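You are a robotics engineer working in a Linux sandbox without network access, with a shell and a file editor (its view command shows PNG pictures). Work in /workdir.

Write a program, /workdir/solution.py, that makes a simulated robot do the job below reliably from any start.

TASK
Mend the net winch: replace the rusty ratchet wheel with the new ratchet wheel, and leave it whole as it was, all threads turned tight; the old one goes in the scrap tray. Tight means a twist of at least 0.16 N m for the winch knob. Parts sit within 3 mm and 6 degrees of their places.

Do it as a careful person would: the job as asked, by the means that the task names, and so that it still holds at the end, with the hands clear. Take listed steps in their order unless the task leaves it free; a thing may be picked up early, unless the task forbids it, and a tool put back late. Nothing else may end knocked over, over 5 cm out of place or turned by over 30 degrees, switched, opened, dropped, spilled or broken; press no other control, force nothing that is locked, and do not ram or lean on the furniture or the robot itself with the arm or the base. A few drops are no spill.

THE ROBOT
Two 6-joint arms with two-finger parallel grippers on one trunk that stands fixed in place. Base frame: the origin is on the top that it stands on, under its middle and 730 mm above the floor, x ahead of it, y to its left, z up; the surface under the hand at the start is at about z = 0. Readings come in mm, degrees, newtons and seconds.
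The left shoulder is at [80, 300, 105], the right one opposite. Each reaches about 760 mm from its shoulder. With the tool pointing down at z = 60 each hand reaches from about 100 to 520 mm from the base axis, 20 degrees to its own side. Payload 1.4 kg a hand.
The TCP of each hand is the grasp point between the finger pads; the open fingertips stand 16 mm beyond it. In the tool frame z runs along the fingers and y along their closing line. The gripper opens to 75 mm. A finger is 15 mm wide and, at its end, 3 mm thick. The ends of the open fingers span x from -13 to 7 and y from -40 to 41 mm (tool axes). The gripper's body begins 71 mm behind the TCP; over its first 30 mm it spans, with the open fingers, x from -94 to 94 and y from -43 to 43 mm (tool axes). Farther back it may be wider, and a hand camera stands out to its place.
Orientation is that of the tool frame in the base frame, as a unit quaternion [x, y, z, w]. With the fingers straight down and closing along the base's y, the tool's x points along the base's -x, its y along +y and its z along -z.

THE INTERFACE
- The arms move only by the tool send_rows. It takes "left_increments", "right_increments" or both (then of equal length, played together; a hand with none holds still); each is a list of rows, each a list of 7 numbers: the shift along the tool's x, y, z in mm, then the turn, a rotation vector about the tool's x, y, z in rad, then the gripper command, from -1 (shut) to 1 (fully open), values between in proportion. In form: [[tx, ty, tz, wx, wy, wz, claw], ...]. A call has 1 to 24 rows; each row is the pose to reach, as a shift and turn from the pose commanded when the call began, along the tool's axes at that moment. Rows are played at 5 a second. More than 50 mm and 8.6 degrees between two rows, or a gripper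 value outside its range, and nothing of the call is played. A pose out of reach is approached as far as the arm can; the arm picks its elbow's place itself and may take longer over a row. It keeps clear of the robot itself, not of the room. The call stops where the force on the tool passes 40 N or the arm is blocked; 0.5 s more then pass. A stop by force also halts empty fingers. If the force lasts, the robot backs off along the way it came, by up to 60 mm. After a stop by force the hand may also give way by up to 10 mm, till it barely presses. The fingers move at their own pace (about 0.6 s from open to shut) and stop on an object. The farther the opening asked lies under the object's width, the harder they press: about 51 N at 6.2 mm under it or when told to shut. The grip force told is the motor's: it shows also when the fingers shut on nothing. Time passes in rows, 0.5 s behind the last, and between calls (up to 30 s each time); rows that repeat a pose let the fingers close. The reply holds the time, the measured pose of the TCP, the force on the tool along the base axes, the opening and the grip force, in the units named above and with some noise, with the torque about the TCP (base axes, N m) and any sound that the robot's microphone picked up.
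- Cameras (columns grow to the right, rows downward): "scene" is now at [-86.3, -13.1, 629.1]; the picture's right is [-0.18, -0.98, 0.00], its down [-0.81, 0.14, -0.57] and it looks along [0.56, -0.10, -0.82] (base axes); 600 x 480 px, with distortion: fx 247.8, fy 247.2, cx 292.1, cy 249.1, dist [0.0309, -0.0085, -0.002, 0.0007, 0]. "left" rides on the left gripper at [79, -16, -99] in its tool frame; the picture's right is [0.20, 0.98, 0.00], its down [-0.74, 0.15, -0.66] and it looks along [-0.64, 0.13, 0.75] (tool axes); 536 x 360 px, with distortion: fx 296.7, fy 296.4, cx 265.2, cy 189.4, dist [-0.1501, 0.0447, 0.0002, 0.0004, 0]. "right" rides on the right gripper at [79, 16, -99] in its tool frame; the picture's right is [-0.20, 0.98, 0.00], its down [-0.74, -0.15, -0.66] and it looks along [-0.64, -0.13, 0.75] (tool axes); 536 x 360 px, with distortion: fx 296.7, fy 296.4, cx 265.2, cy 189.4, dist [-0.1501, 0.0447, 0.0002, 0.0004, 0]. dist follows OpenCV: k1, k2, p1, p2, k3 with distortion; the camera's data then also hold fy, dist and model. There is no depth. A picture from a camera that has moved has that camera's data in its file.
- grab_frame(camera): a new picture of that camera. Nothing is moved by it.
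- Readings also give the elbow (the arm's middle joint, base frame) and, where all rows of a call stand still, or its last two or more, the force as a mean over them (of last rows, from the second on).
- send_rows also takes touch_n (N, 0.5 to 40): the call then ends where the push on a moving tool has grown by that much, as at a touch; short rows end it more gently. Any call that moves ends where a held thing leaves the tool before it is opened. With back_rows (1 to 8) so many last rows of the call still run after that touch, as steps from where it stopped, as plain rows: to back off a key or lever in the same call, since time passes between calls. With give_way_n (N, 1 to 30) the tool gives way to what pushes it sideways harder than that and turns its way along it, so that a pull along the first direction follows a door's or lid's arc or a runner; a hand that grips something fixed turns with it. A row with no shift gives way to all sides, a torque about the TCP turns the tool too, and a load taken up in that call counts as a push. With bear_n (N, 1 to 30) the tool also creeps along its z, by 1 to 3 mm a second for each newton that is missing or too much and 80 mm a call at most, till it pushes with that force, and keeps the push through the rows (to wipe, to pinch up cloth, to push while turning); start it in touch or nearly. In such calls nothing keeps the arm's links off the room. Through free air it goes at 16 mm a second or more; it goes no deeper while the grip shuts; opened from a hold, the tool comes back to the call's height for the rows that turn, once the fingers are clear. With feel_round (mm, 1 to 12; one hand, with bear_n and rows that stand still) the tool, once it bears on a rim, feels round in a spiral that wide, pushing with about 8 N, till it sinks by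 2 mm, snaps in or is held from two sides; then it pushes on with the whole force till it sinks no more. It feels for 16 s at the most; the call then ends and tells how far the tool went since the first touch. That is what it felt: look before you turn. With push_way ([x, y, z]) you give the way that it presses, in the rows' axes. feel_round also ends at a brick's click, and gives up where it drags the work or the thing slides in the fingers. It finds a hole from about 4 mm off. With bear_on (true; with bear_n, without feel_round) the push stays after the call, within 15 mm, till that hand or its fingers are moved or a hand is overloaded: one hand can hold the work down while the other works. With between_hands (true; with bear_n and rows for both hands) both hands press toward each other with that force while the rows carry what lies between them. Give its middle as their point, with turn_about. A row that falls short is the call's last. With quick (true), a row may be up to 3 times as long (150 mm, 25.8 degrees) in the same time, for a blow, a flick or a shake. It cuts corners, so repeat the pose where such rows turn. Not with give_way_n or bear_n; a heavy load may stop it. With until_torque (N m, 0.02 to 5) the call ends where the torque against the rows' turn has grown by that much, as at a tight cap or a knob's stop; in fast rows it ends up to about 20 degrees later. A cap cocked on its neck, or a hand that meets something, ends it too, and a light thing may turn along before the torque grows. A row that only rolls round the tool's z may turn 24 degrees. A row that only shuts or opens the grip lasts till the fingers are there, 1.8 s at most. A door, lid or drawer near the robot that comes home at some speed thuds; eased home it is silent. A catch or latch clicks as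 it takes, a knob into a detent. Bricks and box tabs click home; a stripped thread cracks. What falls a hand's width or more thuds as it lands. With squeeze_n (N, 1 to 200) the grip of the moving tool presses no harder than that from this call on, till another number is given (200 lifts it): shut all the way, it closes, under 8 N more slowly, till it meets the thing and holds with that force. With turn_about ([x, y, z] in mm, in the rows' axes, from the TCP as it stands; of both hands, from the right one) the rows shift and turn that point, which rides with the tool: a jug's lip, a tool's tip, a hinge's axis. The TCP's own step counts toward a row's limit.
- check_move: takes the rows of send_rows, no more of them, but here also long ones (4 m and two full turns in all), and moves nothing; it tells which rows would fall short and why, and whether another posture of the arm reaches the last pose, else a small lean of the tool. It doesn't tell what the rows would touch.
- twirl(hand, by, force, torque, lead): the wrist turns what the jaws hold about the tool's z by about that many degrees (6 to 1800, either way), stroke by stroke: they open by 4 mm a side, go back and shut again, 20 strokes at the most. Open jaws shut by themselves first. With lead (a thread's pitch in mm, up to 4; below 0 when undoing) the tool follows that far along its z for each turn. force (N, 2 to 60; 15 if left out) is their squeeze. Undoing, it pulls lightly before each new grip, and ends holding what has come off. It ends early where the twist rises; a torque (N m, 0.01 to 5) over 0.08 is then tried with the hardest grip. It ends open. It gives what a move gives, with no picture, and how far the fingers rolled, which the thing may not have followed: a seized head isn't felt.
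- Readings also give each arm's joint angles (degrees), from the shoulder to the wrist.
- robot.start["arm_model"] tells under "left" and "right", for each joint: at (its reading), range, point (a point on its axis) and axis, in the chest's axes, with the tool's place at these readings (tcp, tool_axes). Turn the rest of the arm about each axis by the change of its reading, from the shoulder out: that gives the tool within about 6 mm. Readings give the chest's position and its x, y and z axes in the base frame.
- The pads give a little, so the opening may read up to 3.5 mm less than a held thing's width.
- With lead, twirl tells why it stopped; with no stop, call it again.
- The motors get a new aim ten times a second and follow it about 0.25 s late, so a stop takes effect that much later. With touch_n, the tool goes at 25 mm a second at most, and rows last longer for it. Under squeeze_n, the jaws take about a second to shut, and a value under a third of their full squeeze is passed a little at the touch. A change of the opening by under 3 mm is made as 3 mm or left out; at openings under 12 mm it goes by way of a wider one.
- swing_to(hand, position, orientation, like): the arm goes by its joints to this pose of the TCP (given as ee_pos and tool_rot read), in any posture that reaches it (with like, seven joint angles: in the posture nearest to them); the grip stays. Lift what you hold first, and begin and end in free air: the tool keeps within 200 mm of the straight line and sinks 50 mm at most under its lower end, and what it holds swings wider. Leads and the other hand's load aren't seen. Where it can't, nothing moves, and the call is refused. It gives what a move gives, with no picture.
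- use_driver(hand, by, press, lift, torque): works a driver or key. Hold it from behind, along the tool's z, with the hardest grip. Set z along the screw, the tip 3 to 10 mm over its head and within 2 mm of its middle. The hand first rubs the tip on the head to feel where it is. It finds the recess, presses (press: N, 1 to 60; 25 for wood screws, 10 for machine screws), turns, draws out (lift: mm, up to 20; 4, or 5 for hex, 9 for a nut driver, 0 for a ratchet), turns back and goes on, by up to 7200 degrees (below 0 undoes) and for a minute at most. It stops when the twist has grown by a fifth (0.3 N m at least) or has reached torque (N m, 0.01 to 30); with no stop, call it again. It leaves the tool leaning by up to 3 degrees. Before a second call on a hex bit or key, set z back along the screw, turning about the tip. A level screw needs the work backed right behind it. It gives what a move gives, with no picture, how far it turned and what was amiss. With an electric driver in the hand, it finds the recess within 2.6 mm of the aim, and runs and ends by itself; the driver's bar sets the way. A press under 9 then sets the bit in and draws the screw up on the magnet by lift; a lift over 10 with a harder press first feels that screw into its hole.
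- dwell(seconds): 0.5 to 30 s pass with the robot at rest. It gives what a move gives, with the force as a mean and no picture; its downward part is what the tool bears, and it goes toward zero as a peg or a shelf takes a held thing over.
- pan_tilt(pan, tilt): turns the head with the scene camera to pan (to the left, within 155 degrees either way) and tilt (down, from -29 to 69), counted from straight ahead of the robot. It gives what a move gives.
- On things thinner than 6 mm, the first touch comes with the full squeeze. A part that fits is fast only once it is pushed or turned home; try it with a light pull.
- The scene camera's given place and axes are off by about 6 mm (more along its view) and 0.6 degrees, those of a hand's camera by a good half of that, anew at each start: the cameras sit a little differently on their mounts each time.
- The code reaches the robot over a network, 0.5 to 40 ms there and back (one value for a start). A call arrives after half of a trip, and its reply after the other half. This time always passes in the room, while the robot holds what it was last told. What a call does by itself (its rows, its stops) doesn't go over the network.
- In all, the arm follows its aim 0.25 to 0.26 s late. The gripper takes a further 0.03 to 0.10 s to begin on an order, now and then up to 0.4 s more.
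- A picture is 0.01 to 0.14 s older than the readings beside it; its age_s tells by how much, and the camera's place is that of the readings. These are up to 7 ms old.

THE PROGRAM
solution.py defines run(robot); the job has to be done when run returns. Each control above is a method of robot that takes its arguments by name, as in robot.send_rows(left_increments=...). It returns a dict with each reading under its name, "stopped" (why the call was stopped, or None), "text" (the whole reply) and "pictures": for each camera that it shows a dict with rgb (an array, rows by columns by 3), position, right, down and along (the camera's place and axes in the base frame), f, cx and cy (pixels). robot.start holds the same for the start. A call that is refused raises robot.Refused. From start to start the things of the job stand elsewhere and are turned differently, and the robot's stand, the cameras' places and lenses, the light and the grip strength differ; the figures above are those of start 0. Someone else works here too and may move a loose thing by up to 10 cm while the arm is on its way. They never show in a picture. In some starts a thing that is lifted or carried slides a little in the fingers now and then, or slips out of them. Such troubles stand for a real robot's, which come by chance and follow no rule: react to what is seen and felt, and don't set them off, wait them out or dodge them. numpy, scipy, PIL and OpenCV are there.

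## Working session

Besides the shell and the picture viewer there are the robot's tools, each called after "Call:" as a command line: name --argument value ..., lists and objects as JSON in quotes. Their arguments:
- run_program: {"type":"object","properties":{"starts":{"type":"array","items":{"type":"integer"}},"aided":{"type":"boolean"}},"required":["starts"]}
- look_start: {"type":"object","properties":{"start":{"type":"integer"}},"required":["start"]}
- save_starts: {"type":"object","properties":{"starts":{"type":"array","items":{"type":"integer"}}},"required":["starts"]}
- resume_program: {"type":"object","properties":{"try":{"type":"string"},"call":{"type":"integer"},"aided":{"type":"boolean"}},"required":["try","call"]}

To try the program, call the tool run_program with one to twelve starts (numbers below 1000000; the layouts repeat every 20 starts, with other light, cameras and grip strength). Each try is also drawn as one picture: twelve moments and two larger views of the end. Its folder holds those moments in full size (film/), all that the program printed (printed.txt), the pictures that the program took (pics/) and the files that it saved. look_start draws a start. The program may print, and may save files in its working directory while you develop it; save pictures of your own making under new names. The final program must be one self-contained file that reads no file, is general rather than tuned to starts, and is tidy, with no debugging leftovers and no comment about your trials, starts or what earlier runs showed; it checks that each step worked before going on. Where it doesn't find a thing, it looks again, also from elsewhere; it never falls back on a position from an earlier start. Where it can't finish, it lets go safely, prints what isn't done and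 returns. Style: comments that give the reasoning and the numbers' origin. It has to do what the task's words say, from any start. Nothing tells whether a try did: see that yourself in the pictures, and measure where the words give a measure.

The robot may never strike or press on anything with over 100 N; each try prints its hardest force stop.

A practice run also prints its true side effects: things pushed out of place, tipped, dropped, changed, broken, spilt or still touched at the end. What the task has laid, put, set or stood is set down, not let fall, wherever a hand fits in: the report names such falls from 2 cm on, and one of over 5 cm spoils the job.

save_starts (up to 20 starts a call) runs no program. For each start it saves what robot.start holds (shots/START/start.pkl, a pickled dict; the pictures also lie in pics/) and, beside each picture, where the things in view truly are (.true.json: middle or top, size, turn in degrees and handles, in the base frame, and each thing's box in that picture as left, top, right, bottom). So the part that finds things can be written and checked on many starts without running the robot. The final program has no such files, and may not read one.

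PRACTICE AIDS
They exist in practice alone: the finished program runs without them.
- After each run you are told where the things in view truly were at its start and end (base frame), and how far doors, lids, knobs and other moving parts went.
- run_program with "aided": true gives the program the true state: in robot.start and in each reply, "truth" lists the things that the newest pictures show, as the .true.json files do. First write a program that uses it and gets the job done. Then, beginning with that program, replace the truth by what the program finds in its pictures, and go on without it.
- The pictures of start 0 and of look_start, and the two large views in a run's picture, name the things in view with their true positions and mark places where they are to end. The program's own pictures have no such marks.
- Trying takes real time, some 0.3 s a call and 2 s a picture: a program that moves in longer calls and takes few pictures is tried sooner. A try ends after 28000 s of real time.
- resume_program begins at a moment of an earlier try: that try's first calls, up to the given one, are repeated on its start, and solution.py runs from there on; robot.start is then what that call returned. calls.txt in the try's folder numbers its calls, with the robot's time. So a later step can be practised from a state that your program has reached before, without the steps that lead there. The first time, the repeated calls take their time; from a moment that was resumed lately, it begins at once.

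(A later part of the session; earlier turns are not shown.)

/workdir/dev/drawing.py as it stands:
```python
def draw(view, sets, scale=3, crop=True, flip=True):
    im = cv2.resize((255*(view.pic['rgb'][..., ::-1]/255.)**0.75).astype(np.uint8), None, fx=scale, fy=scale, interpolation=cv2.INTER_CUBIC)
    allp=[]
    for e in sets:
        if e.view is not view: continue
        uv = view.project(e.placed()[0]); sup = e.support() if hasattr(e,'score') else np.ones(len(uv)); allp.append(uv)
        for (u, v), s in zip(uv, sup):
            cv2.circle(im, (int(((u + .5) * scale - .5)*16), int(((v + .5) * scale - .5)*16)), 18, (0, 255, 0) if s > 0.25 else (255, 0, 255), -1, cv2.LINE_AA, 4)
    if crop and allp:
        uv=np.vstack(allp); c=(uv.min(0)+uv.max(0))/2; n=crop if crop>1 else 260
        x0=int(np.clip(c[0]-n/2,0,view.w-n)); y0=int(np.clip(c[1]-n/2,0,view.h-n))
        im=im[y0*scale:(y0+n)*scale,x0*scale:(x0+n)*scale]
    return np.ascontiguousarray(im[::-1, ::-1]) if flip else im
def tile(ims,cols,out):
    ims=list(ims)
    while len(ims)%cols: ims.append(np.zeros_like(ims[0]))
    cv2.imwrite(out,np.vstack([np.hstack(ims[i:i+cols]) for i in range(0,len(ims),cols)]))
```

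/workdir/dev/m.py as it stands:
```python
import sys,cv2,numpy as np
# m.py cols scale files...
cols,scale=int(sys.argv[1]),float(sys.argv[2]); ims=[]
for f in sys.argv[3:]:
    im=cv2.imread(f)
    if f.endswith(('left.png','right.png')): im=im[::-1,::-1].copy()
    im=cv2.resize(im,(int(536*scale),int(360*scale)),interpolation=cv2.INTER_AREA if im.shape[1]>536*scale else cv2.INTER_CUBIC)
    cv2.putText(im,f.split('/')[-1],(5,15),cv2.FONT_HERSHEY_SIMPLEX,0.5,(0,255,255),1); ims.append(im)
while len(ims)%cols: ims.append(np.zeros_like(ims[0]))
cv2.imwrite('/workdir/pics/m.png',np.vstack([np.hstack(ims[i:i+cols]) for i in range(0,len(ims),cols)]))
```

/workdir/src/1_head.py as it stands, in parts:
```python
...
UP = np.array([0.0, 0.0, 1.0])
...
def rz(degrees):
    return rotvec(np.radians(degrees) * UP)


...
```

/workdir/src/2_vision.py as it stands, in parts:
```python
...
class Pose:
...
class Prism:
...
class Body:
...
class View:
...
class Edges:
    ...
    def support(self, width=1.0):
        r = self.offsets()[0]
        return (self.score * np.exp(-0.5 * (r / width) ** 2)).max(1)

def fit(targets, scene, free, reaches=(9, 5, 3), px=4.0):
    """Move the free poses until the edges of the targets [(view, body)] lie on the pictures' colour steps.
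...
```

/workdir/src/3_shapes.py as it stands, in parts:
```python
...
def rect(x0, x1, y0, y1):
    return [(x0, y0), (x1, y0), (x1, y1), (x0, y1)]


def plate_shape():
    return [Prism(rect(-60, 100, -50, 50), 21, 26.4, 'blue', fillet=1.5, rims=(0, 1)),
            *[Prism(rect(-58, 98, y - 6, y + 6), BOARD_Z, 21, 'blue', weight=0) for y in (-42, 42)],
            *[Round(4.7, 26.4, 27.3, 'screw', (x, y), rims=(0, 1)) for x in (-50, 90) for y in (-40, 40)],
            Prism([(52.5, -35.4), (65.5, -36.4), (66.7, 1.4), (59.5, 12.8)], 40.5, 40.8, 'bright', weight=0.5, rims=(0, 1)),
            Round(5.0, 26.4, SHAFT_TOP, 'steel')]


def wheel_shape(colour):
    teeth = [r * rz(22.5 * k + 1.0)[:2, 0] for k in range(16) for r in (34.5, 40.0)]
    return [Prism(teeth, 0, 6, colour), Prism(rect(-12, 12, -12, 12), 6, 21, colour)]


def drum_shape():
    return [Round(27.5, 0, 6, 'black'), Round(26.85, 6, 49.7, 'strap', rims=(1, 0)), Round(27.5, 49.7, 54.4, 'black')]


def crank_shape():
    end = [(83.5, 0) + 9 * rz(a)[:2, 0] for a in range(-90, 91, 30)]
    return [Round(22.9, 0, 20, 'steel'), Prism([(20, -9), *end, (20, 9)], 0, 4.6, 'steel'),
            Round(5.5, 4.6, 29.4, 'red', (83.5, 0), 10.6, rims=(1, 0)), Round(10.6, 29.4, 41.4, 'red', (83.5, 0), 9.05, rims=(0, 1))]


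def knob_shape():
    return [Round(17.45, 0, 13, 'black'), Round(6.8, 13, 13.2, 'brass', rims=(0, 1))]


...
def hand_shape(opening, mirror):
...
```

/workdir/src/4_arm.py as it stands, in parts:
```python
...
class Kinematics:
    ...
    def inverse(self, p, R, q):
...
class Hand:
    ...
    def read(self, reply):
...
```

```bash
cd /workdir && sed 's/np.float64//g' runs/009_start0/printed.txt | head -75 | cut -c1-250; ls runs/009_start0/
```

```text
[123] look right dp [-0.12  0.08  0.27] dR [-0.23 -0.04  0.71] support {'plate': (0.5), 'rusty': (0.72), 'drum': (0.67), 'crank': (0.48), 'knob': (0.57)}
     rusty [289.81 -45.98  35.01]/-97.2/0.0 drum [289.69 -46.02  41.05]/-97.0/0.0 crank [289.9  -46.31  95.18]/-97.7/0.1 knob [289.67 -44.6  134.92]/-99.3/0.6
     knob:[289.0, -45.0, 141.0]/-93.0/0 crank:[285.0, -82.0, 117.0]/-98.0/0 drum:[290.0, -46.0, 77.0]/-97.0/0 rusty:[290.0, -46.0, 45.0]/-97.0/0
[125 226s] above right tip [ 407.71 -170.11   27.85] aim-q [ 0.4   0.49  1.01 -1.42 -0.44  0.72] F [0.3, -0.2, 1.8] T [-0.08, 0.08, 0.04] open 35.0/29
knob:[405.0, -185.0, 29.0]/173.0/1
[126 228s] down right tip [ 407.53 -170.08   16.54] aim-q [ 0.39  0.79  1.59 -2.3  -0.47  0.6 ] F [0.3, -0.9, 5.0] T [-0.05, 0.07, 0.06] open 35.0/29
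knob:[405.0, -185.0, 18.0]/173.0/1
[129] look right dp [-1.35  0.47 -0.91] dR [-0.09 -0.51  0.23] support {'plate': (0.93), 'knob': (0.71)}
     rusty [289.81 -45.98  35.01]/-97.2/0.0 drum [289.69 -46.02  41.05]/-97.0/0.0 crank [289.9  -46.31  95.18]/-97.7/0.1 knob [ 409.02 -168.88   11.  ]/167.3/0.0
     knob:[405.0, -185.0, 18.0]/174.0/0 crank:[285.0, -82.0, 117.0]/-98.0/0 drum:[290.0, -46.0, 77.0]/-97.0/0 rusty:[290.0, -46.0, 45.0]/-97.0/0
[130 233s] observer right tip [ 197.29 -144.35  151.11] aim-q [-0.04 -0.19  0.5   0.92  0.58  0.38] F [1.2, 0.6, 1.9] T [0.08, -0.04, 0.05] open 75.0/0
[131] look right dp [-7.51  0.65 11.45] dR [-0.12  0.14  0.08] support {'plate': (0.7), 'rusty': (0.75), 'drum': (0.76), 'crank': (0.48)}
     rusty [289.75 -45.92  35.01]/-97.0/0.0 drum [289.6  -46.12  41.  ]/-97.0/0.1 crank [289.91 -46.25  95.18]/-97.3/0.1
     knob:[405.0, -185.0, 18.0]/174.0/0 crank:[285.0, -82.0, 117.0]/-98.0/0 drum:[290.0, -46.0, 77.0]/-97.0/0 rusty:[290.0, -46.0, 45.0]/-97.0/0
[132 237s]  left tip [225.83  45.06 167.74] aim-q [ 0.01  0.65 -1.11 -0.73 -0.21 -0.9 ] F [-1.3, 3.5, -3.4] T [0.07, 0.05, 0.03] open 75.0/0
[133] look left dp [-5.09 -1.79  1.8 ] dR [-0.56 -0.47  1.14] support {'plate': (0.57), 'rusty': (0.52), 'drum': (0.77), 'crank': (0.41)}
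     rusty [289.73 -46.02  35.02]/-96.7/0.0 drum [289.6  -46.15  41.  ]/-97.0/0.0 crank [289.84 -46.46  95.24]/-97.1/0.1
     knob:[405.0, -185.0, 18.0]/174.0/0 crank:[285.0, -82.0, 117.0]/-98.0/0 drum:[290.0, -46.0, 77.0]/-97.0/0 rusty:[290.0, -46.0, 45.0]/-97.0/0
[135] look left dp [0.09 3.19 0.51] dR [ 0.71  0.13 -0.14] support {'plate': (0.49), 'rusty': (0.48), 'drum': (0.67), 'crank': (0.36)}
     rusty [289.72 -46.11  35.05]/-97.0/0.0 drum [289.67 -46.31  40.98]/-96.9/0.1 crank [289.8  -46.5   95.28]/-97.0/0.1
     knob:[405.0, -185.0, 18.0]/174.0/0 crank:[285.0, -82.0, 117.0]/-98.0/0 drum:[290.0, -46.0, 77.0]/-97.0/0 rusty:[290.0, -46.0, 45.0]/-97.0/0
[136 241s] at drum left tip [292.42 -49.8   61.46] err [-0.58  0.72  0.46] rot [ 0.04 -0.16 -0.05] aim-q [ 0.14  0.88 -1.17 -0.87 -0.55  0.59] F [-2.5, 2.7, -0.4] T [0.12, 0.02, 0.0] open 75.0/0
[138] look left dp [ 2.49  2.64 -1.6 ] dR [ 0.08 -0.09  0.15] support {'plate': (0.46), 'rusty': (0.45), 'drum': (0.6), 'crank': (0.44)}
[138] look right dp [0.46 0.06 0.66] dR [-0.22  0.09 -0.42] support {'plate': (0.75), 'rusty': (0.69), 'drum': (0.72), 'crank': (0.47)}
     rusty [289.5  -45.98  35.1 ]/-96.6/0.1 drum [289.78 -46.49  40.85]/-97.1/0.1 crank [289.52 -46.42  95.35]/-97.1/0.2
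     knob:[405.0, -185.0, 18.0]/174.0/0 crank:[285.0, -82.0, 117.0]/-98.0/0 drum:[290.0, -46.0, 77.0]/-97.0/0 rusty:[290.0, -46.0, 45.0]/-97.0/0
False
[141 244s] settled left tip [293.43 -51.49  62.33] err [ 0.43 -0.98  1.32] rot [-0.93  0.41 -0.24] aim-q [ 0.16  0.81 -0.76  0.74 -0.46  0.56] F [-2.1, 3.2, -0.9] T [-0.07, -0.12, -0.02] open 75.0/0
CHECKPOINT drum call 141
[142 245s] grip left tip [293.13 -51.59  62.42] err [ 0.13 -1.08  1.42] rot [-0.93  0.41 -0.24] aim-q [ 0.11  0.83 -0.76  0.72 -0.49  0.52] F [-1.3, 3.2, -0.4] T [0.04, 0.0, -0.01] open 54.4/51
[143 247s] lift left tip [293.72 -50.14  78.73] err [  0.72   0.37 -12.27] rot [0.45 0.8  0.02] aim-q [ 0.51 -1.8  -2.15  2.17  1.05  0.54] F [0.9, -0.5, -9.7] T [-0.2, -0.02, -0.09] open 54.4/51
[145] look left dp [-0.12 -1.62 -1.16] dR [-0.08 -0.11 -0.19] support {'plate': (0.63), 'rusty': (0.47), 'drum': (0.63), 'crank': (0.41)}
[145] look right dp [-0.32  0.16 -0.06] dR [-0.07 -0.07 -0.07] support {'plate': (0.76), 'rusty': (0.75), 'drum': (0.68), 'crank': (0.45)}
     rusty [289.57 -45.71  35.13]/-97.0/0.1 drum [289.96 -45.55  56.45]/-97.1/1.2 crank [289.68 -46.67 110.96]/-97.1/1.2
     knob:[405.0, -185.0, 18.0]/174.0/0 crank:[286.0, -82.0, 131.0]/-98.0/2 drum:[290.0, -46.0, 93.0]/-97.0/2 rusty:[290.0, -46.0, 45.0]/-97.0/0
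[146 248s] lift left tip [293.82 -50.78 101.4 ] err [  0.82  -0.26 -19.61] rot [1.46 1.23 0.32] aim-q [ 0.31 -2.74 -2.23  2.11  0.6   0.27] F [1.8, -2.2, -9.6] T [-0.01, -0.01, -0.03] open 54.4/50
[148] look left dp [-0.01 -0.84 -0.62] dR [-0.08  0.12 -0.23] support {'plate': (0.63), 'rusty': (0.68), 'drum': (0.7), 'crank': (0.4)}
[148] look right dp [ 0.23 -0.21  0.25] dR [ 0.05  0.1  -0.12] support {'plate': (0.72), 'rusty': (0.71), 'drum': (0.67), 'crank': (0.46)}
     rusty [289.69 -45.55  35.1 ]/-97.0/0.1 drum [289.92 -45.13  79.75]/-96.9/2.4 crank [290.26 -47.31 134.33]/-96.8/2.3
     knob:[405.0, -185.0, 18.0]/174.0/0 crank:[287.0, -83.0, 154.0]/-97.0/3 drum:[290.0, -46.0, 116.0]/-97.0/3 rusty:[290.0, -46.0, 45.0]/-97.0/0
[149 251s] lift left tip [289.59 -45.23 139.59] err [ -3.41   5.28 -23.41] rot [ 3.66  2.23 -0.27] aim-q [ 0.16 -2.85 -1.92 -0.49  0.55 -0.33] F [1.6, -2.7, -6.7] T [-0.01, 0.0, 0.0] open 54.4/51
[151] look left dp [-1.09 -0.79  0.34] dR [-0.05 -0.04 -0.1 ] support {'plate': (0.74), 'rusty': (0.84), 'drum': (0.74), 'crank': (0.46)}
[151] look right dp [-0.01 -0.19  0.26] dR [-0.05  0.06 -0.  ] support {'plate': (0.7), 'rusty': (0.75), 'drum': (0.72), 'crank': (0.37)}
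     rusty [289.76 -45.43  35.09]/-97.1/0.1 drum [284.36 -38.66 119.14]/-97.4/5.0 crank [285.84 -43.31 173.8 ]/-97.5/5.1
     knob:[405.0, -185.0, 18.0]/174.0/0 crank:[282.0, -80.0, 191.0]/-98.0/5 drum:[286.0, -41.0, 155.0]/-98.0/5 rusty:[290.0, -45.0, 45.0]/-97.0/0
CHECKPOINT lifted call 151
[153] low right dp [-1.63 -6.25  0.55] dR [-1.11 -0.9   0.46] support {'plate': (0.57), 'rusty': (0.52), 'drum': (0.65)}
     rusty [289.75 -45.44  35.05]/-97.5/0.1 drum [284.5  -37.48 118.8 ]/-97.4/5.5
     knob:[405.0, -185.0, 18.0]/174.0/0 crank:[282.0, -80.0, 191.0]/-98.0/5 drum:[286.0, -41.0, 155.0]/-98.0/5 rusty:[290.0, -45.0, 45.0]/-97.0/0
[155 257s] above left tip [439.23   9.9  130.5 ] aim-q [-0.63  5.55  3.82  7.1   5.6  -2.14] F [-2.4, -0.7, 16.4] T [-0.02, 0.54, -0.06] open 54.1/49
drum:[433.0, 18.0, 155.0]/-87.0/24 crank:[450.0, -23.0, 183.0]/-85.0/24
[156 262s] down left tip [458.67   0.82 122.08] aim-q [-0.89  5.07  4.68 14.74  5.48 -3.34] F [-0.6, -2.6, 15.4] T [-0.03, 0.47, 0.06] open 53.8/48
drum:[454.0, 8.0, 150.0]/-90.0/38 crank:[475.0, -37.0, 167.0]/-88.0/38
   [157] STOP stopped in row 1 (left hand): the force on the tool passed its limit at 99 N (the readings are from after the stop); the commanded pose is now the measured one
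   [157] NOTE stops so far : 1, the hardest at 99 N
   [157] NOTE stopped in row 1 (left hand) : the force on the tool passed its limit at 99 N (the readings are from after the stop); the commanded pose is now the measured one
drum:[417.0, 27.0, 102.0]/23.0/87 crank:[452.0, 6.0, 69.0]/62.0/91
   [158] NOTE stops so far : 1, the hardest at 99 N
[159] look left dp [-0.07  2.44 -0.05] dR [ 0.56 -1.19 -0.81] support {'plate': (0.03), 'rusty': (0.07), 'drum': (0.09), 'crank': (0.13)}
     drum [414.15  37.52  10.99]/-76.8/0.0 crank [413.99  37.27  65.85]/-77.7/0.0
     knob:[405.0, -185.0, 18.0]/174.0/0 crank:[414.0, 36.0, 70.0]/-32.0/52 drum:[378.0, 76.0, 73.0]/-31.0/55 rusty:[368.0, 36.0, 46.0]/-97.0/4
   [160] NOTE stops so far : 1, the hardest at 99 N
[162] look left dp [-0.44 -1.2   0.75] dR [-0.02 -0.41 -0.18] support {'plate': (0.03), 'rusty': (0.01)}
[162] look right dp [ 0.02 -0.15  1.12] dR [-0.05  0.04 -0.02] support {'plate': (0.1), 'rusty': (0.01)}
     rusty [289.75 -45.44  35.04]/-97.7/0.1
     knob:[405.0, -185.0, 18.0]/174.0/0 crank:[506.0, 109.0, 24.0]/-93.0/85 drum:[550.0, 144.0, 28.0]/-89.0/90 rusty:[368.0, 35.0, 45.0]/-97.0/0
CHECKPOINT parked call 162
   [163] NOTE stops so far : 1, the hardest at 99 N
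[164] look left dp [-0.14  1.21 -2.53] dR [ 0.18 -0.42 -0.04] support {'plate': (0.04), 'rusty': (0.01)}
     rusty [289.77 -45.43  35.05]/-97.3/0.1
     knob:[405.0, -185.0, 18.0]/174.0/0 crank:[506.0, 109.0, 24.0]/-93.0/85 drum:[550.0, 144.0, 28.0]/-89.0/90 rusty:[368.0, 35.0, 45.0]/-97.0/0
   [165] NOTE stops so far : 1, the hardest at 99 N
[166] look left dp [ 0.59  0.88 -2.02] dR [ 0.42 -0.22 -0.02] support {'plate': (0.04), 'rusty': (0.01)}
     rusty [289.75 -45.44  35.05]/-96.3/0.1
     knob:[405.0, -185.0, 18.0]/174.0/0 crank:[506.0, 109.0, 24.0]/-93.0/85 drum:[550.0, 144.0, 28.0]/-89.0/90 rusty:[368.0, 35.0, 45.0]/-97.0/0
calls.txt
ck_drum.pkl
ck_lifted.pkl
ck_parked.pkl
ck_wheel.pkl
dbg_0123_look_right.jpg
dbg_0129_look_right.jpg
dbg_0131_look_right.jpg
dbg_0133_look_left.jpg
dbg_0135_look_left.jpg
dbg_0138_look_left.jpg
dbg_0138_look_right.jpg
dbg_0145_look_left.jpg
dbg_0145_look_right.jpg
dbg_0148_look_left.jpg
dbg_0148_look_right.jpg
dbg_0151_look_left.jpg
dbg_0151_look_right.jpg
dbg_0153_low_right.jpg
dbg_0159_look_left.jpg
dbg_0162_look_left.jpg
dbg_0162_look_right.jpg
dbg_0164_look_left.jpg
dbg_0166_look_left.jpg
dbg_0169_look_right.jpg
dbg_0171_look_right.jpg
dbg_0173_look_right.jpg
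film
film.png
log.pkl
pics
printed.txt
solution.py
```

View /workdir/runs/009_start0/film.png

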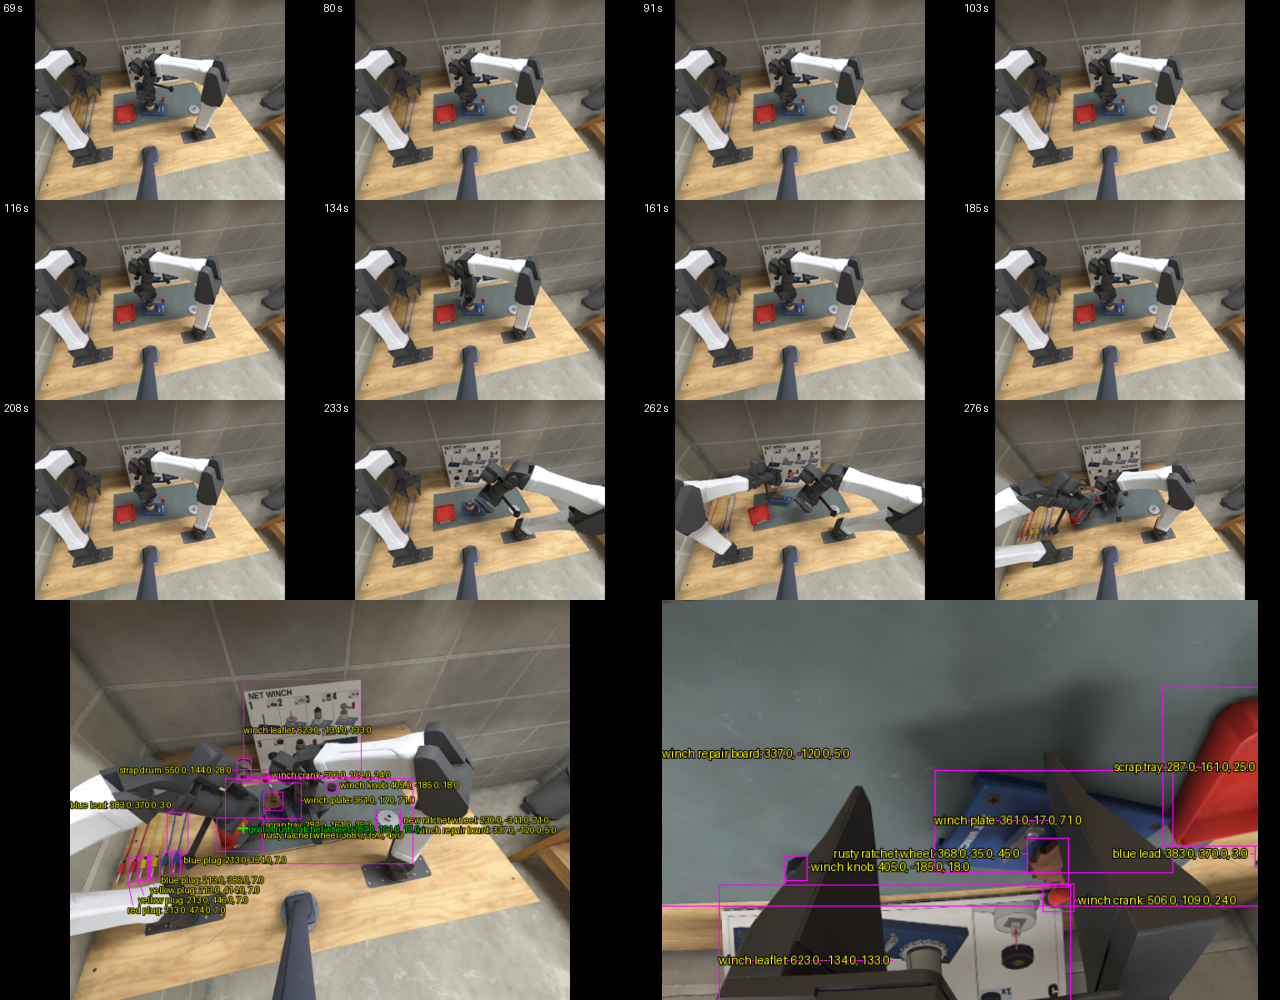

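```bash
cd /workdir && cat dev/base.py | head -60; cat dev/t3.py; python3 dev/m.py 3 1.2 runs/009_start0/dbg_01{38,48,51}_look_{left,right}.jpg runs/009_start0/dbg_0153* runs/009_start0/dbg_0129* runs/009_start0/dbg_0123*
```

```text
import numpy as np, cv2, pickle, time, os, sys
from scipy.spatial.transform import Rotation as Rot
sys.path.insert(0,'/workdir/dev')
from kin import *
np.set_printoptions(suppress=True, linewidth=200)
DOWN = np.array([[-1.,0,0],[0,1,0],[0,0,-1]])
def rz(d): return Rot.from_euler('z', d, degrees=True).as_matrix()
def ry(d): return Rot.from_euler('y', d, degrees=True).as_matrix()
def rx(d): return Rot.from_euler('x', d, degrees=True).as_matrix()
def ori(yaw,tilt): return rz(yaw)@ry(-tilt)@DOWN
def rv(R): return np.degrees(Rot.from_matrix(R).as_rotvec())
LOG=[]
class Arm:
    def __init__(s, robot, side):
        s.robot, s.side = robot, side
        s.K=Kin(pickle.load(open('/workdir/shots/0/start.pkl','rb')),side)
        s.read(robot.start)
        s.cp, s.cR = s.p.copy(), s.R.copy()
        s.claw = s.opening/37.5-1 if robot.start[side+'_grip_force']<3 else -1.
        s.claw=min(s.claw,1.)
    def radial(s,p): return np.degrees(np.arctan2(p[1]-s.K.pt[0][1],p[0]-s.K.pt[0][0]))
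    def read(s, r):
        s.last = r
        s.p = np.array(r[s.side+'_ee_pos'], float)
        s.R = Rot.from_quat(r[s.side+'_tool_rot']).as_matrix()
        s.F = np.array(r[s.side+'_force'], float)
        s.T = np.array(r[s.side+'_wrist_torque'], float)
        s.opening = r[s.side+'_opening']; s.grip=r[s.side+'_grip_force']
        s.q = np.array(r[s.side+'_joint angles'])[IDX]
    def rows(s, poses, **kw):
        rows=[]
        for p,R,c in poses:
            rows.append([*map(float, s.cR.T@(p-s.cp)), *map(float, Rot.from_matrix(s.cR.T@R).as_rotvec()), float(c)])
        r = s.robot.send_rows(**{s.side+'_increments': rows}, **kw)
        s.cp, s.cR, s.claw = poses[-1][0].copy(), poses[-1][1].copy(), poses[-1][2]
        s.read(r)
        s.extra(r)
        if r['stopped']:
            print('STOPPED', r['stopped']); s.cp,s.cR=s.p.copy(),s.R.copy()
        LOG.append(('rows', s.side, s.cp.copy(), s.cR.copy(), kw, {k:v for k,v in r.items()}))
        return r
    def extra(s,r):
        for k,v in r.items():
            if k not in s.robot.start and 'mean force' not in k and 'allow a turn' not in k and k not in('truth',): print('   NOTE',k,':',v)
    def show(s,tag=''):
        qc=s.K.ik(s.cp,s.cR,s.q)
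        print(tag,s.side,'p',s.p.round(1),'err',(s.p-s.cp).round(1),'rot',rv(s.R@s.cR.T).round(1),'F',s.F,'T',s.T,'q',s.q,'dq',None if qc is None else (s.q-qc).round(2),'open',s.opening,s.grip)
    def move(s, p, R=None, claw=None, step=30., astep=7., hold=1, quiet=False, **kw):
        p=np.array(p,float); R = s.cR if R is None else R; claw = s.claw if claw is None else claw
        p0,R0=s.cp.copy(),s.cR.copy()
        w=Rot.from_matrix(R0.T@R).as_rotvec()
        n=max(1,int(np.ceil(max(np.linalg.norm(p-p0)/step, np.degrees(np.linalg.norm(w))/astep))))
        poses=[(p0+(p-p0)*k/n, R0@Rot.from_rotvec(w*k/n).as_matrix(), claw) for k in range(1,n+1)]
        q=s.q
        for a,b,_ in poses:
            q=s.K.ik(a,b,q)
            if s.K.margin(q)<0: raise RuntimeError('unreachable %s %s'%(a,q))
        poses+= [poses[-1]]*hold
        for i in range(0,len(poses),24):
            r=s.rows(poses[i:i+24], **kw)
import pickle,sys,time; sys.path.insert(0,'dev')
from models import *
np.set_printoptions(suppress=True,linewidth=200,precision=2)
log=pickle.load(open('runs/005_start0/log.pkl','rb'))
g=[l for l in log if l[0]=='grab']
l=g[0]; pic=l[5]['pictures']['right']; st=l[5]['state']
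Rt=Rot.from_quat(st['right_tool_rot']).as_matrix(); pt=np.array(st['right_ee_pos'])
R0=Rot.from_matrix(np.array([pic['right'],pic['down'],pic['along']]).T).as_matrix()
cam=Pose((pic['position']-pt)@Rt,Rt.T@R0); print(cam.p,cam.R.T)
for side in ('left','right'):
    ps=[];Rs=[]
    for i in range(20):
        s=pickle.load(open(f'shots/{i}/start.pkl','rb')); pc=s['pictures'][side]
        Rt=Rot.from_quat(s[side+'_tool_rot']).as_matrix(); ps.append((pc['position']-np.array(s[side+'_ee_pos']))@Rt); Rs.append(Rt.T@np.array([pc['right'],pc['down'],pc['along']]).T)
    print(side,np.mean(ps,0),np.std(ps,0),np.round(np.mean(Rs,0).T,4).tolist(),np.std(Rs,0).max(), pc['f'],pc['cx'],pc['cy'],pc['dist'])
v=View(pic,cam)
def ray(a,b,x0): return v.rays([[535-(x0+(a+.5)/3-.5),359-((b+.5)/3-.5)]])[0]
for n,sg,o,c in [('V1',1,(90,218),(106,138)),('V2',1,(325,178),(345,108)),('V3',1,(142,302),(120,225)),('V4',1,(462,557),(330,502)),('V5',1,(563,667),(372,623)),('V6',1,(578,665),(385,623)),('V7',1,(380,262),(362,185)),
    ('U1',-1,(1087,575),(394,622)),('U2',-1,(1170,440),(440,485)),('U3',-1,(1345,243),(615,205)),('U4',-1,(1245,160),(420,190)),('U5',-1,(1283,65),(437,92)),('U6',-1,(1430,58),(640,72))]:
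    d1,d2=ray(*o,0),ray(*c,150)
    t,res,_,_=np.linalg.lstsq(np.c_[d1,-d2],np.array([0,sg*37.5,0]),rcond=None)
    print(n,cam.p+t[1]*d2,np.sqrt(res))
for n,y,o in [('far tip',-37.5,(1045,522)),('near tip',-37.5,(1070,577)),('far edge',-39,(1003,80)),('far edgeL',39,(462,25)),('far tipL',37.5,(577,610))]:
    d=ray(*o,0); print(n,cam.p+d*(y-cam.p[1])/d[1])
```

View /workdir/pics/m.png

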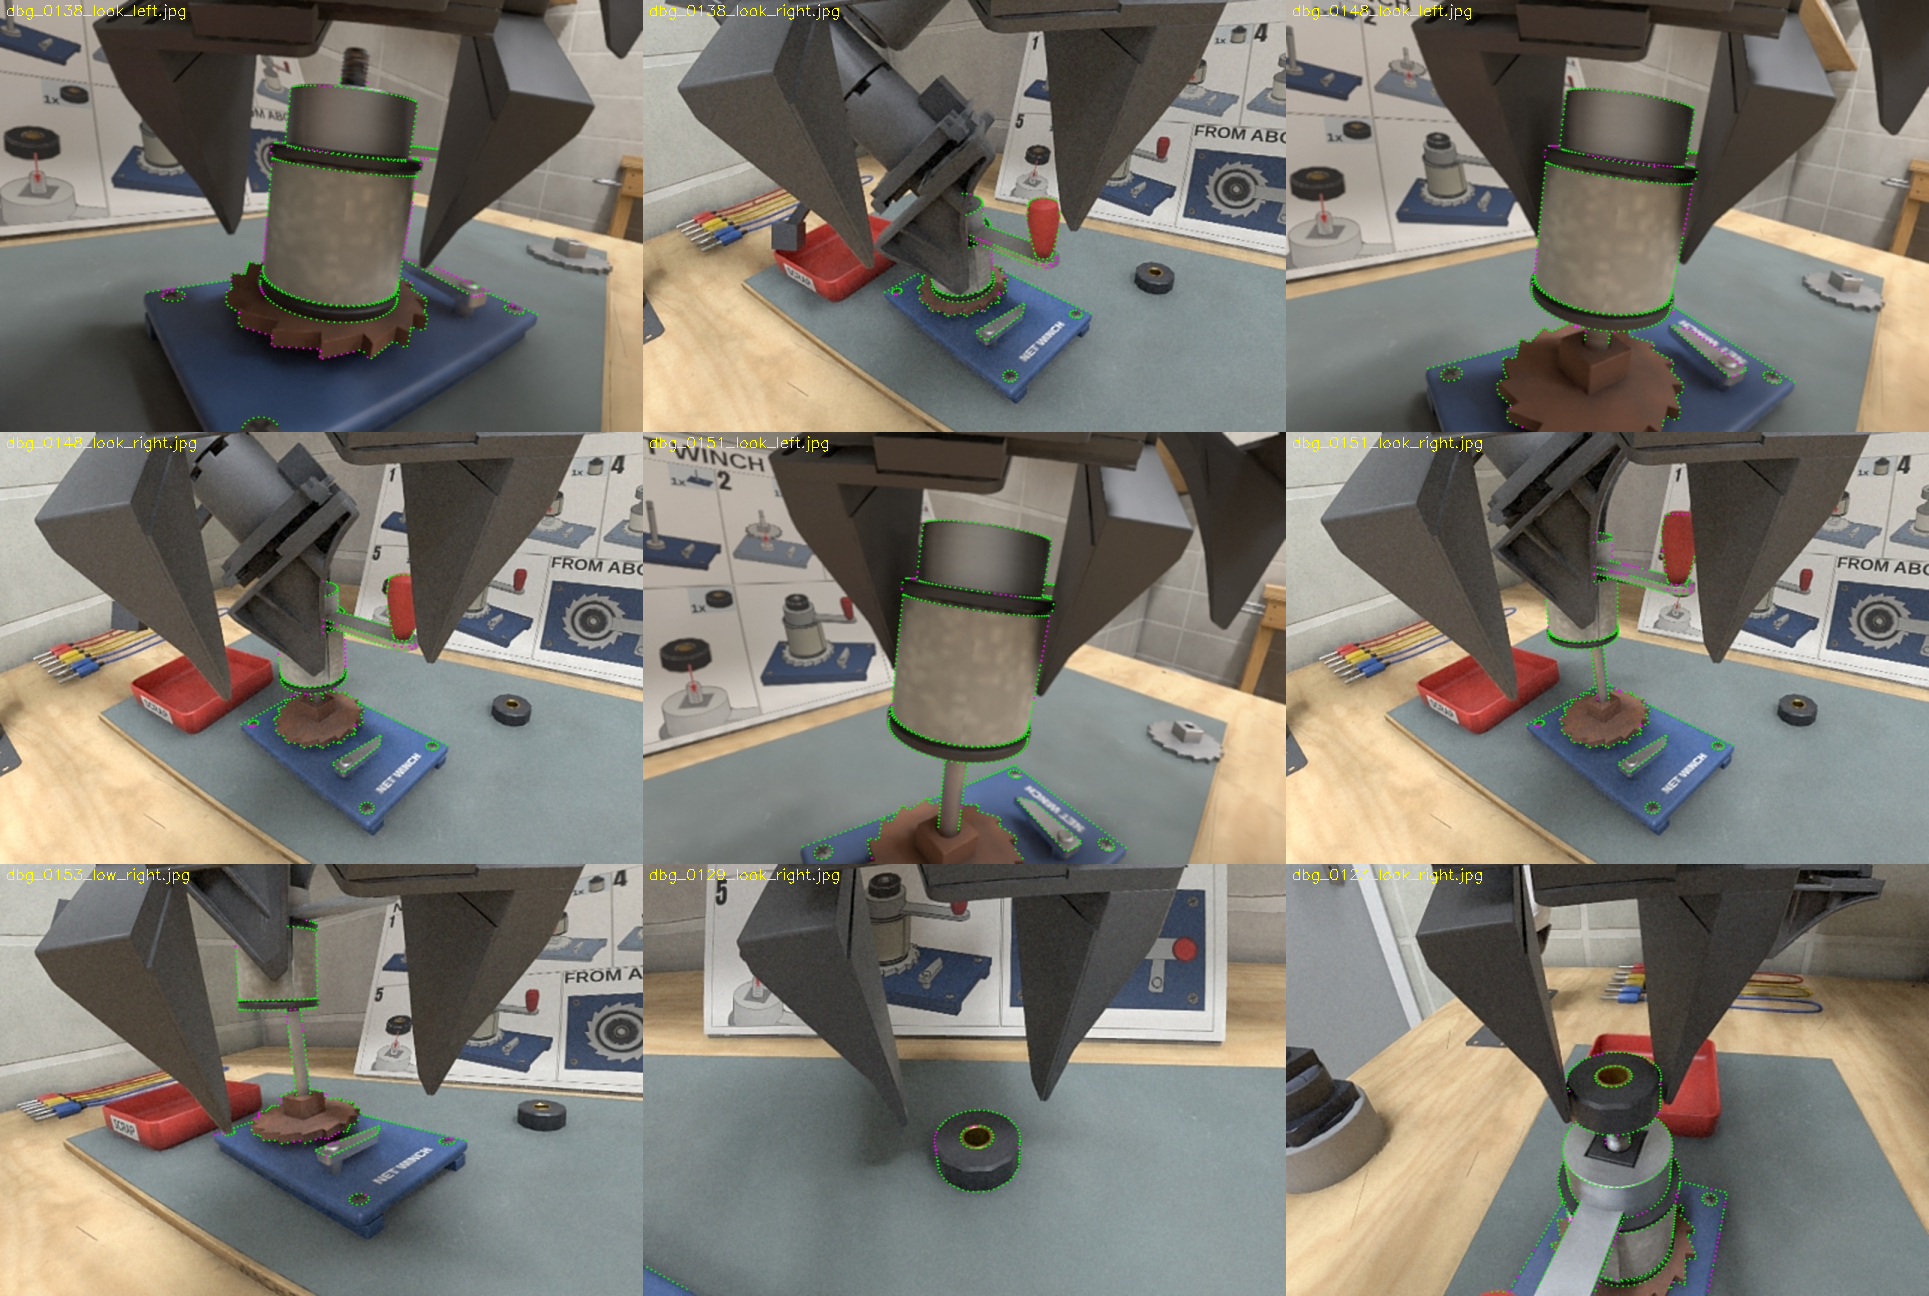

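```bash
cd /workdir && cat > dev/lib.py <<'EOF'
import glob,pickle,sys,time,os,json
for f in sorted(glob.glob('/workdir/src/[1-9]_*.py')): exec(compile(open(f).read(),f,'exec'))
exec(open('/workdir/dev/drawing.py').read())
np.set_printoptions(suppress=True,linewidth=220,precision=2)
EOF
cat > dev/t7.py <<'EOF'
exec(open('/workdir/dev/lib.py').read())
S=pickle.load(open('shots/0/start.pkl','rb'))
class Rb: start=S
H={s:Hand(Rb,s) for s in ('left','right')}
for s,d in (('left',[3.32,.44,-.56]),('right',[-1.55,2.52,7.36])): H[s].camera.p+=d
W=Pose([290,-46,0],rz(-100)); plate=Body(plate_shape(),W)
board=Body([Prism(rect(-330,330,-150,150),0,11,'board',weight=0)],Pose([337,-120,0],rz(-89)))
def parts(): return {n:Body(s,Pose(W.p+z*UP,W.R)) for n,s,z in (('rusty',wheel_shape('rust'),35),('drum',drum_shape(),41),('crank',crank_shape(),95.3),('knob',knob_shape(),116))}
out=[]
g=[l for l in pickle.load(open('runs/004_start0/log.pkl','rb')) if l[0]=='grab']; vs=pickle.load(open('dev/views4.pkl','rb'))
for i,(l,(p,R)) in enumerate(zip(g,vs)):
    h=H[l[1]]; h.read(l[5]['state']); P=parts()
    h.tool.R=R@h.camera.R.T; h.tool.p=p-h.tool.R@h.camera.p
    v=View(l[5]['pictures'][l[1]],h.camera); sc=[plate,board,*P.values(),h.body]
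    sets,C=fit([(v,b) for b in [plate,*P.values()]],sc,{h.tool:(20,5)},reaches=(6,4,3))
    sup=np.concatenate([e.support() for e in sets]).mean()
    out.append(dict(side=l[1],q=h.q,p=h.tool.p,R=h.tool.R,C=C[:6,:6],sup=sup,tag='4.%d'%i,way=None))
for run in ('008','009'):
  for n,name,d,_ in pickle.load(open('runs/%s_start0/log.pkl'%run,'rb')):
    if name!='look' or n>153 or run=='008' or n==129: continue
    h=H[d['side']]; h.tool.p,h.tool.R=d['tool']; h.body=Body(hand_shape(d['opening'],h.mirror),h.tool); P=parts()
    for k in P: P[k].pose.p,P[k].pose.R=d['parts'][k]
    v=View(d['pic'],h.camera); sc=[plate,board,*P.values(),h.body]
    sets,C=fit([(v,b) for b in [plate,*[P[k] for k in P if k!='knob']]],sc,{h.tool:(20,5)},reaches=(6,4,3))
    out.append(dict(side=d['side'],q=d['q'],p=h.tool.p,R=h.tool.R,C=C[:6,:6],sup=np.concatenate([e.support() for e in sets]).mean(),tag='9.%d'%n,way=d['way']))
for side in H:
    for o in out:
        if o['side']!=side: continue
        k=H[side].kin; q=k.inverse(o['p'],o['R'],o['q'])
        print(side,o['tag'],o['q'].round(0),'off',q-o['q'],'sup %.2f'%o['sup'],'sd',np.sqrt(np.diag(o['C']))[:3],np.degrees(np.sqrt(np.diag(o['C']))[3:]),o['way'])
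pickle.dump(out,open('dev/looks0.pkl','wb'))
EOF
python3 dev/t7.py
```

```text
left 4.13 [56. 17. 73. 77. 91.  1.] off [ 1.03 -1.02  1.14 -0.98  1.    2.19] sup 0.60 sd [0.49 0.4  0.4 ] [0.13 0.17 0.2 ] None
left 4.14 [56. 25. 68. 82. 91.  1.] off [ 0.96 -1.01  1.27 -1.18  0.89  2.19] sup 0.63 sd [0.39 0.32 0.35] [0.12 0.15 0.19] None
left 4.15 [56.  8. 89. 73. 90.  0.] off [ 1.2  -1.11  1.21 -1.08  1.17  2.41] sup 0.58 sd [0.7  0.56 0.5 ] [0.16 0.21 0.26] None
left 4.16 [56. 17. 84. 79. 91.  0.] off [ 0.87 -1.11  1.39 -1.52  0.75  2.18] sup 0.60 sd [0.69 0.6  0.55] [0.17 0.2  0.32] None
left 4.17 [ 56. -10. 113.  52.  90.   0.] off [ 1.3  -0.91  0.58 -0.37  1.36  2.18] sup 0.53 sd [0.83 0.66 0.59] [0.18 0.23 0.3 ] None
left 4.18 [ 56.  -6. 115.  51.  90.   1.] off [ 1.09 -0.65  0.12  0.16  1.2   1.9 ] sup 0.53 sd [0.8  0.68 0.57] [0.18 0.24 0.34] None
left 4.19 [ 69.   8.  89.  72. 101.  46.] off [ 1.38 -0.6   0.87 -0.72  0.97  2.44] sup 0.56 sd [0.78 0.86 0.57] [0.17 0.27 0.34] None
left 4.20 [ 44.   8.  89.  72.  80. -46.] off [ 1.02 -1.22  1.02 -0.99  0.92  2.04] sup 0.57 sd [0.66 0.65 0.57] [0.22 0.18 0.24] None
left 4.21 [56. 19. 71. 70. 89. -1.] off [ 0.91 -1.17  1.35 -1.05  1.06  1.83] sup 0.61 sd [0.35 0.3  0.32] [0.12 0.15 0.17] None
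left 4.22 [56. 15. 78. 58. 90. -0.] off [ 0.87 -0.83  0.83 -0.5   1.11  1.49] sup 0.58 sd [0.31 0.26 0.31] [0.12 0.17 0.17] None
left 4.23 [57. 11. 85. 71. 91.  1.] off [ 1.34 -1.01  1.25 -1.1   1.09  2.18] sup 0.59 sd [0.53 0.43 0.39] [0.14 0.18 0.22] None
left 4.24 [56. 10. 84. 69. 89. -0.] off [ 1.01 -0.97  0.99 -0.9   0.98  2.09] sup 0.59 sd [0.53 0.43 0.4 ] [0.14 0.17 0.21] None
left 4.25 [57. 11. 86. 71. 91.  1.] off [ 1.38 -1.07  1.22 -1.07  1.22  2.27] sup 0.58 sd [0.55 0.44 0.41] [0.14 0.18 0.23] None
left 9.133 [57. -6. 98. 63. 90.  0.] off [ 1.46 -0.83  0.47 -0.33  1.45  2.18] sup 0.56 sd [0.93 0.67 0.71] [0.18 0.24 0.26] [ 1.  1. -1. -1. -1. -1.]
left 9.135 [ 55.  -4. 121.  27.  89.  -2.] off [ 1.17 -0.96  0.15  0.78  1.41  1.64] sup 0.51 sd [0.36 0.31 0.23] [0.15 0.17 0.24] [-1.  1.  1. -1. -1. -1.]
left 9.138 [ 55.   9. 113.  20.  89.  -2.] off [ 0.67 -1.01  0.61  0.37  1.31  1.29] sup 0.52 sd [0.11 0.13 0.06] [0.11 0.13 0.22] [ 1.  1. -1. -1. -1.  1.]
left 9.145 [ 55.   9. 108.  26.  88.  -1.] off [ 0.82 -0.78  0.67 -0.06  1.32  1.23] sup 0.57 sd [0.12 0.13 0.07] [0.08 0.11 0.22] [ 1. -1. -1.  1.  1.  1.]
left 9.148 [ 56.   9. 102.  33.  89.  -1.] off [ 0.78 -0.61  0.63 -0.2   1.04  1.09] sup 0.63 sd [0.13 0.13 0.07] [0.07 0.1  0.22] [ 1. -1. -1.  1.  1.  1.]
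left 9.151 [56.  9. 92. 45. 89. -1.] off [ 0.99 -0.65  0.62 -0.21  1.1   1.19] sup 0.70 sd [0.13 0.13 0.08] [0.06 0.07 0.18] [ 1. -1. -1.  1.  1. -1.]
right 4.0 [48.  1. 93. 74. 90.  0.] off [ 3.35 -3.68  2.65 -4.88  0.99  3.91] sup 0.64 sd [0.39 0.26 0.3 ] [0.11 0.17 0.17] None
right 4.1 [48.  7. 91. 77. 91.  0.] off [ 3.27 -3.77  3.13 -5.38  0.64  3.83] sup 0.65 sd [0.29 0.21 0.25] [0.11 0.15 0.16] None
right 4.2 [ 47.  -8. 105.  73.  90.  -1.] off [ 3.79 -3.78  2.26 -4.49  1.04  4.49] sup 0.65 sd [0.49 0.39 0.39] [0.14 0.16 0.19] None
right 4.3 [ 48.   0. 104.  76.  90.  -0.] off [ 3.49 -3.49  2.46 -4.86  0.52  4.25] sup 0.66 sd [0.42 0.49 0.35] [0.17 0.17 0.22] None
right 4.4 [ 47. -27. 124.  58.  90.  -0.] off [ 4.89 -3.94  1.28 -3.16  2.02  4.94] sup 0.60 sd [0.61 0.47 0.4 ] [0.14 0.19 0.23] None
right 4.5 [ 48. -23. 128.  55.  90.  -0.] off [ 4.44 -4.07  1.57 -3.38  1.42  4.56] sup 0.58 sd [0.56 0.44 0.39] [0.15 0.19 0.24] None
right 4.6 [ 32.  -7. 105.  72.  79. -49.] off [ 2.89 -4.06  2.39 -4.15  0.7   3.43] sup 0.59 sd [0.25 0.46 0.34] [0.15 0.12 0.11] None
right 4.7 [ 63.  -7. 105.  72. 101.  49.] off [ 4.9  -2.37  1.21 -3.89  1.57  5.46] sup 0.61 sd [0.71 0.75 0.54] [0.14 0.26 0.28] None
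right 4.8 [48.  2. 93. 66. 91.  1.] off [ 3.52 -3.82  2.91 -5.    1.31  3.5 ] sup 0.63 sd [0.35 0.23 0.24] [0.13 0.2  0.2 ] None
right 4.9 [48. -1. 96. 56. 90.  0.] off [ 4.11 -4.48  3.7  -5.69  2.56  3.56] sup 0.60 sd [0.79 0.7  0.42] [0.49 0.64 1.02] None
right 4.10 [ 48.  -5. 102.  70.  90.  -0.] off [ 4.09 -3.58  2.26 -4.45  1.45  4.39] sup 0.66 sd [0.39 0.27 0.29] [0.11 0.14 0.17] None
right 4.11 [ 47.  -7. 101.  69.  90.  -1.] off [ 3.72 -3.76  2.27 -4.47  1.12  4.26] sup 0.66 sd [0.44 0.29 0.31] [0.11 0.16 0.18] None
right 4.12 [ 48.  -5. 102.  70.  90.   0.] off [ 4.08 -3.63  2.34 -4.51  1.36  4.21] sup 0.66 sd [0.4  0.27 0.29] [0.11 0.14 0.18] None
right 9.123 [ 44.  17.  78.  84.  75. -70.] off [ 2.91 -3.1   2.79 -5.33  0.74  3.89] sup 0.57 sd [0.18 0.3  0.37] [0.16 0.12 0.19] [-1.  1. -1.  1. -1. -1.]
right 9.131 [ 45. -25. 114.  72.  89.  -4.] off [ 5.16 -3.85  1.22 -3.44  1.74  5.67] sup 0.63 sd [0.85 0.6  0.59] [0.16 0.21 0.24] [ 1. -1.  1.  1.  1.  1.]
right 9.138 [ 45. -25. 114.  72.  89.  -4.] off [ 5.26 -3.53  0.82 -3.12  2.04  6.12] sup 0.55 sd [0.9  0.61 0.61] [0.17 0.22 0.25] [ 1. -1.  1.  1.  1.  1.]
right 9.145 [ 45. -25. 114.  72.  89.  -4.] off [ 5.32 -3.45  0.86 -3.2   2.13  6.17] sup 0.54 sd [0.89 0.58 0.54] [0.15 0.21 0.25] [ 1. -1.  1.  1.  1.  1.]
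right 9.148 [ 45. -25. 114.  72.  89.  -4.] off [ 5.17 -3.43  0.75 -3.09  2.04  6.23] sup 0.54 sd [0.82 0.57 0.41] [0.13 0.19 0.24] [ 1. -1.  1.  1.  1.  1.]
right 9.151 [ 45. -25. 114.  72.  89.  -4.] off [ 5.26 -3.54  0.75 -2.98  2.12  6.27] sup 0.55 sd [0.67 0.47 0.3 ] [0.11 0.15 0.22] [ 1. -1.  1.  1.  1.  1.]
right 9.153 [ 42. -35. 141.  42.  87.  -6.] off [ 5.27 -4.81  0.92 -1.61  2.9   5.02] sup 0.56 sd [0.66 0.52 0.54] [0.21 0.2  0.32] [-1. -1.  1. -1. -1. -1.]
```

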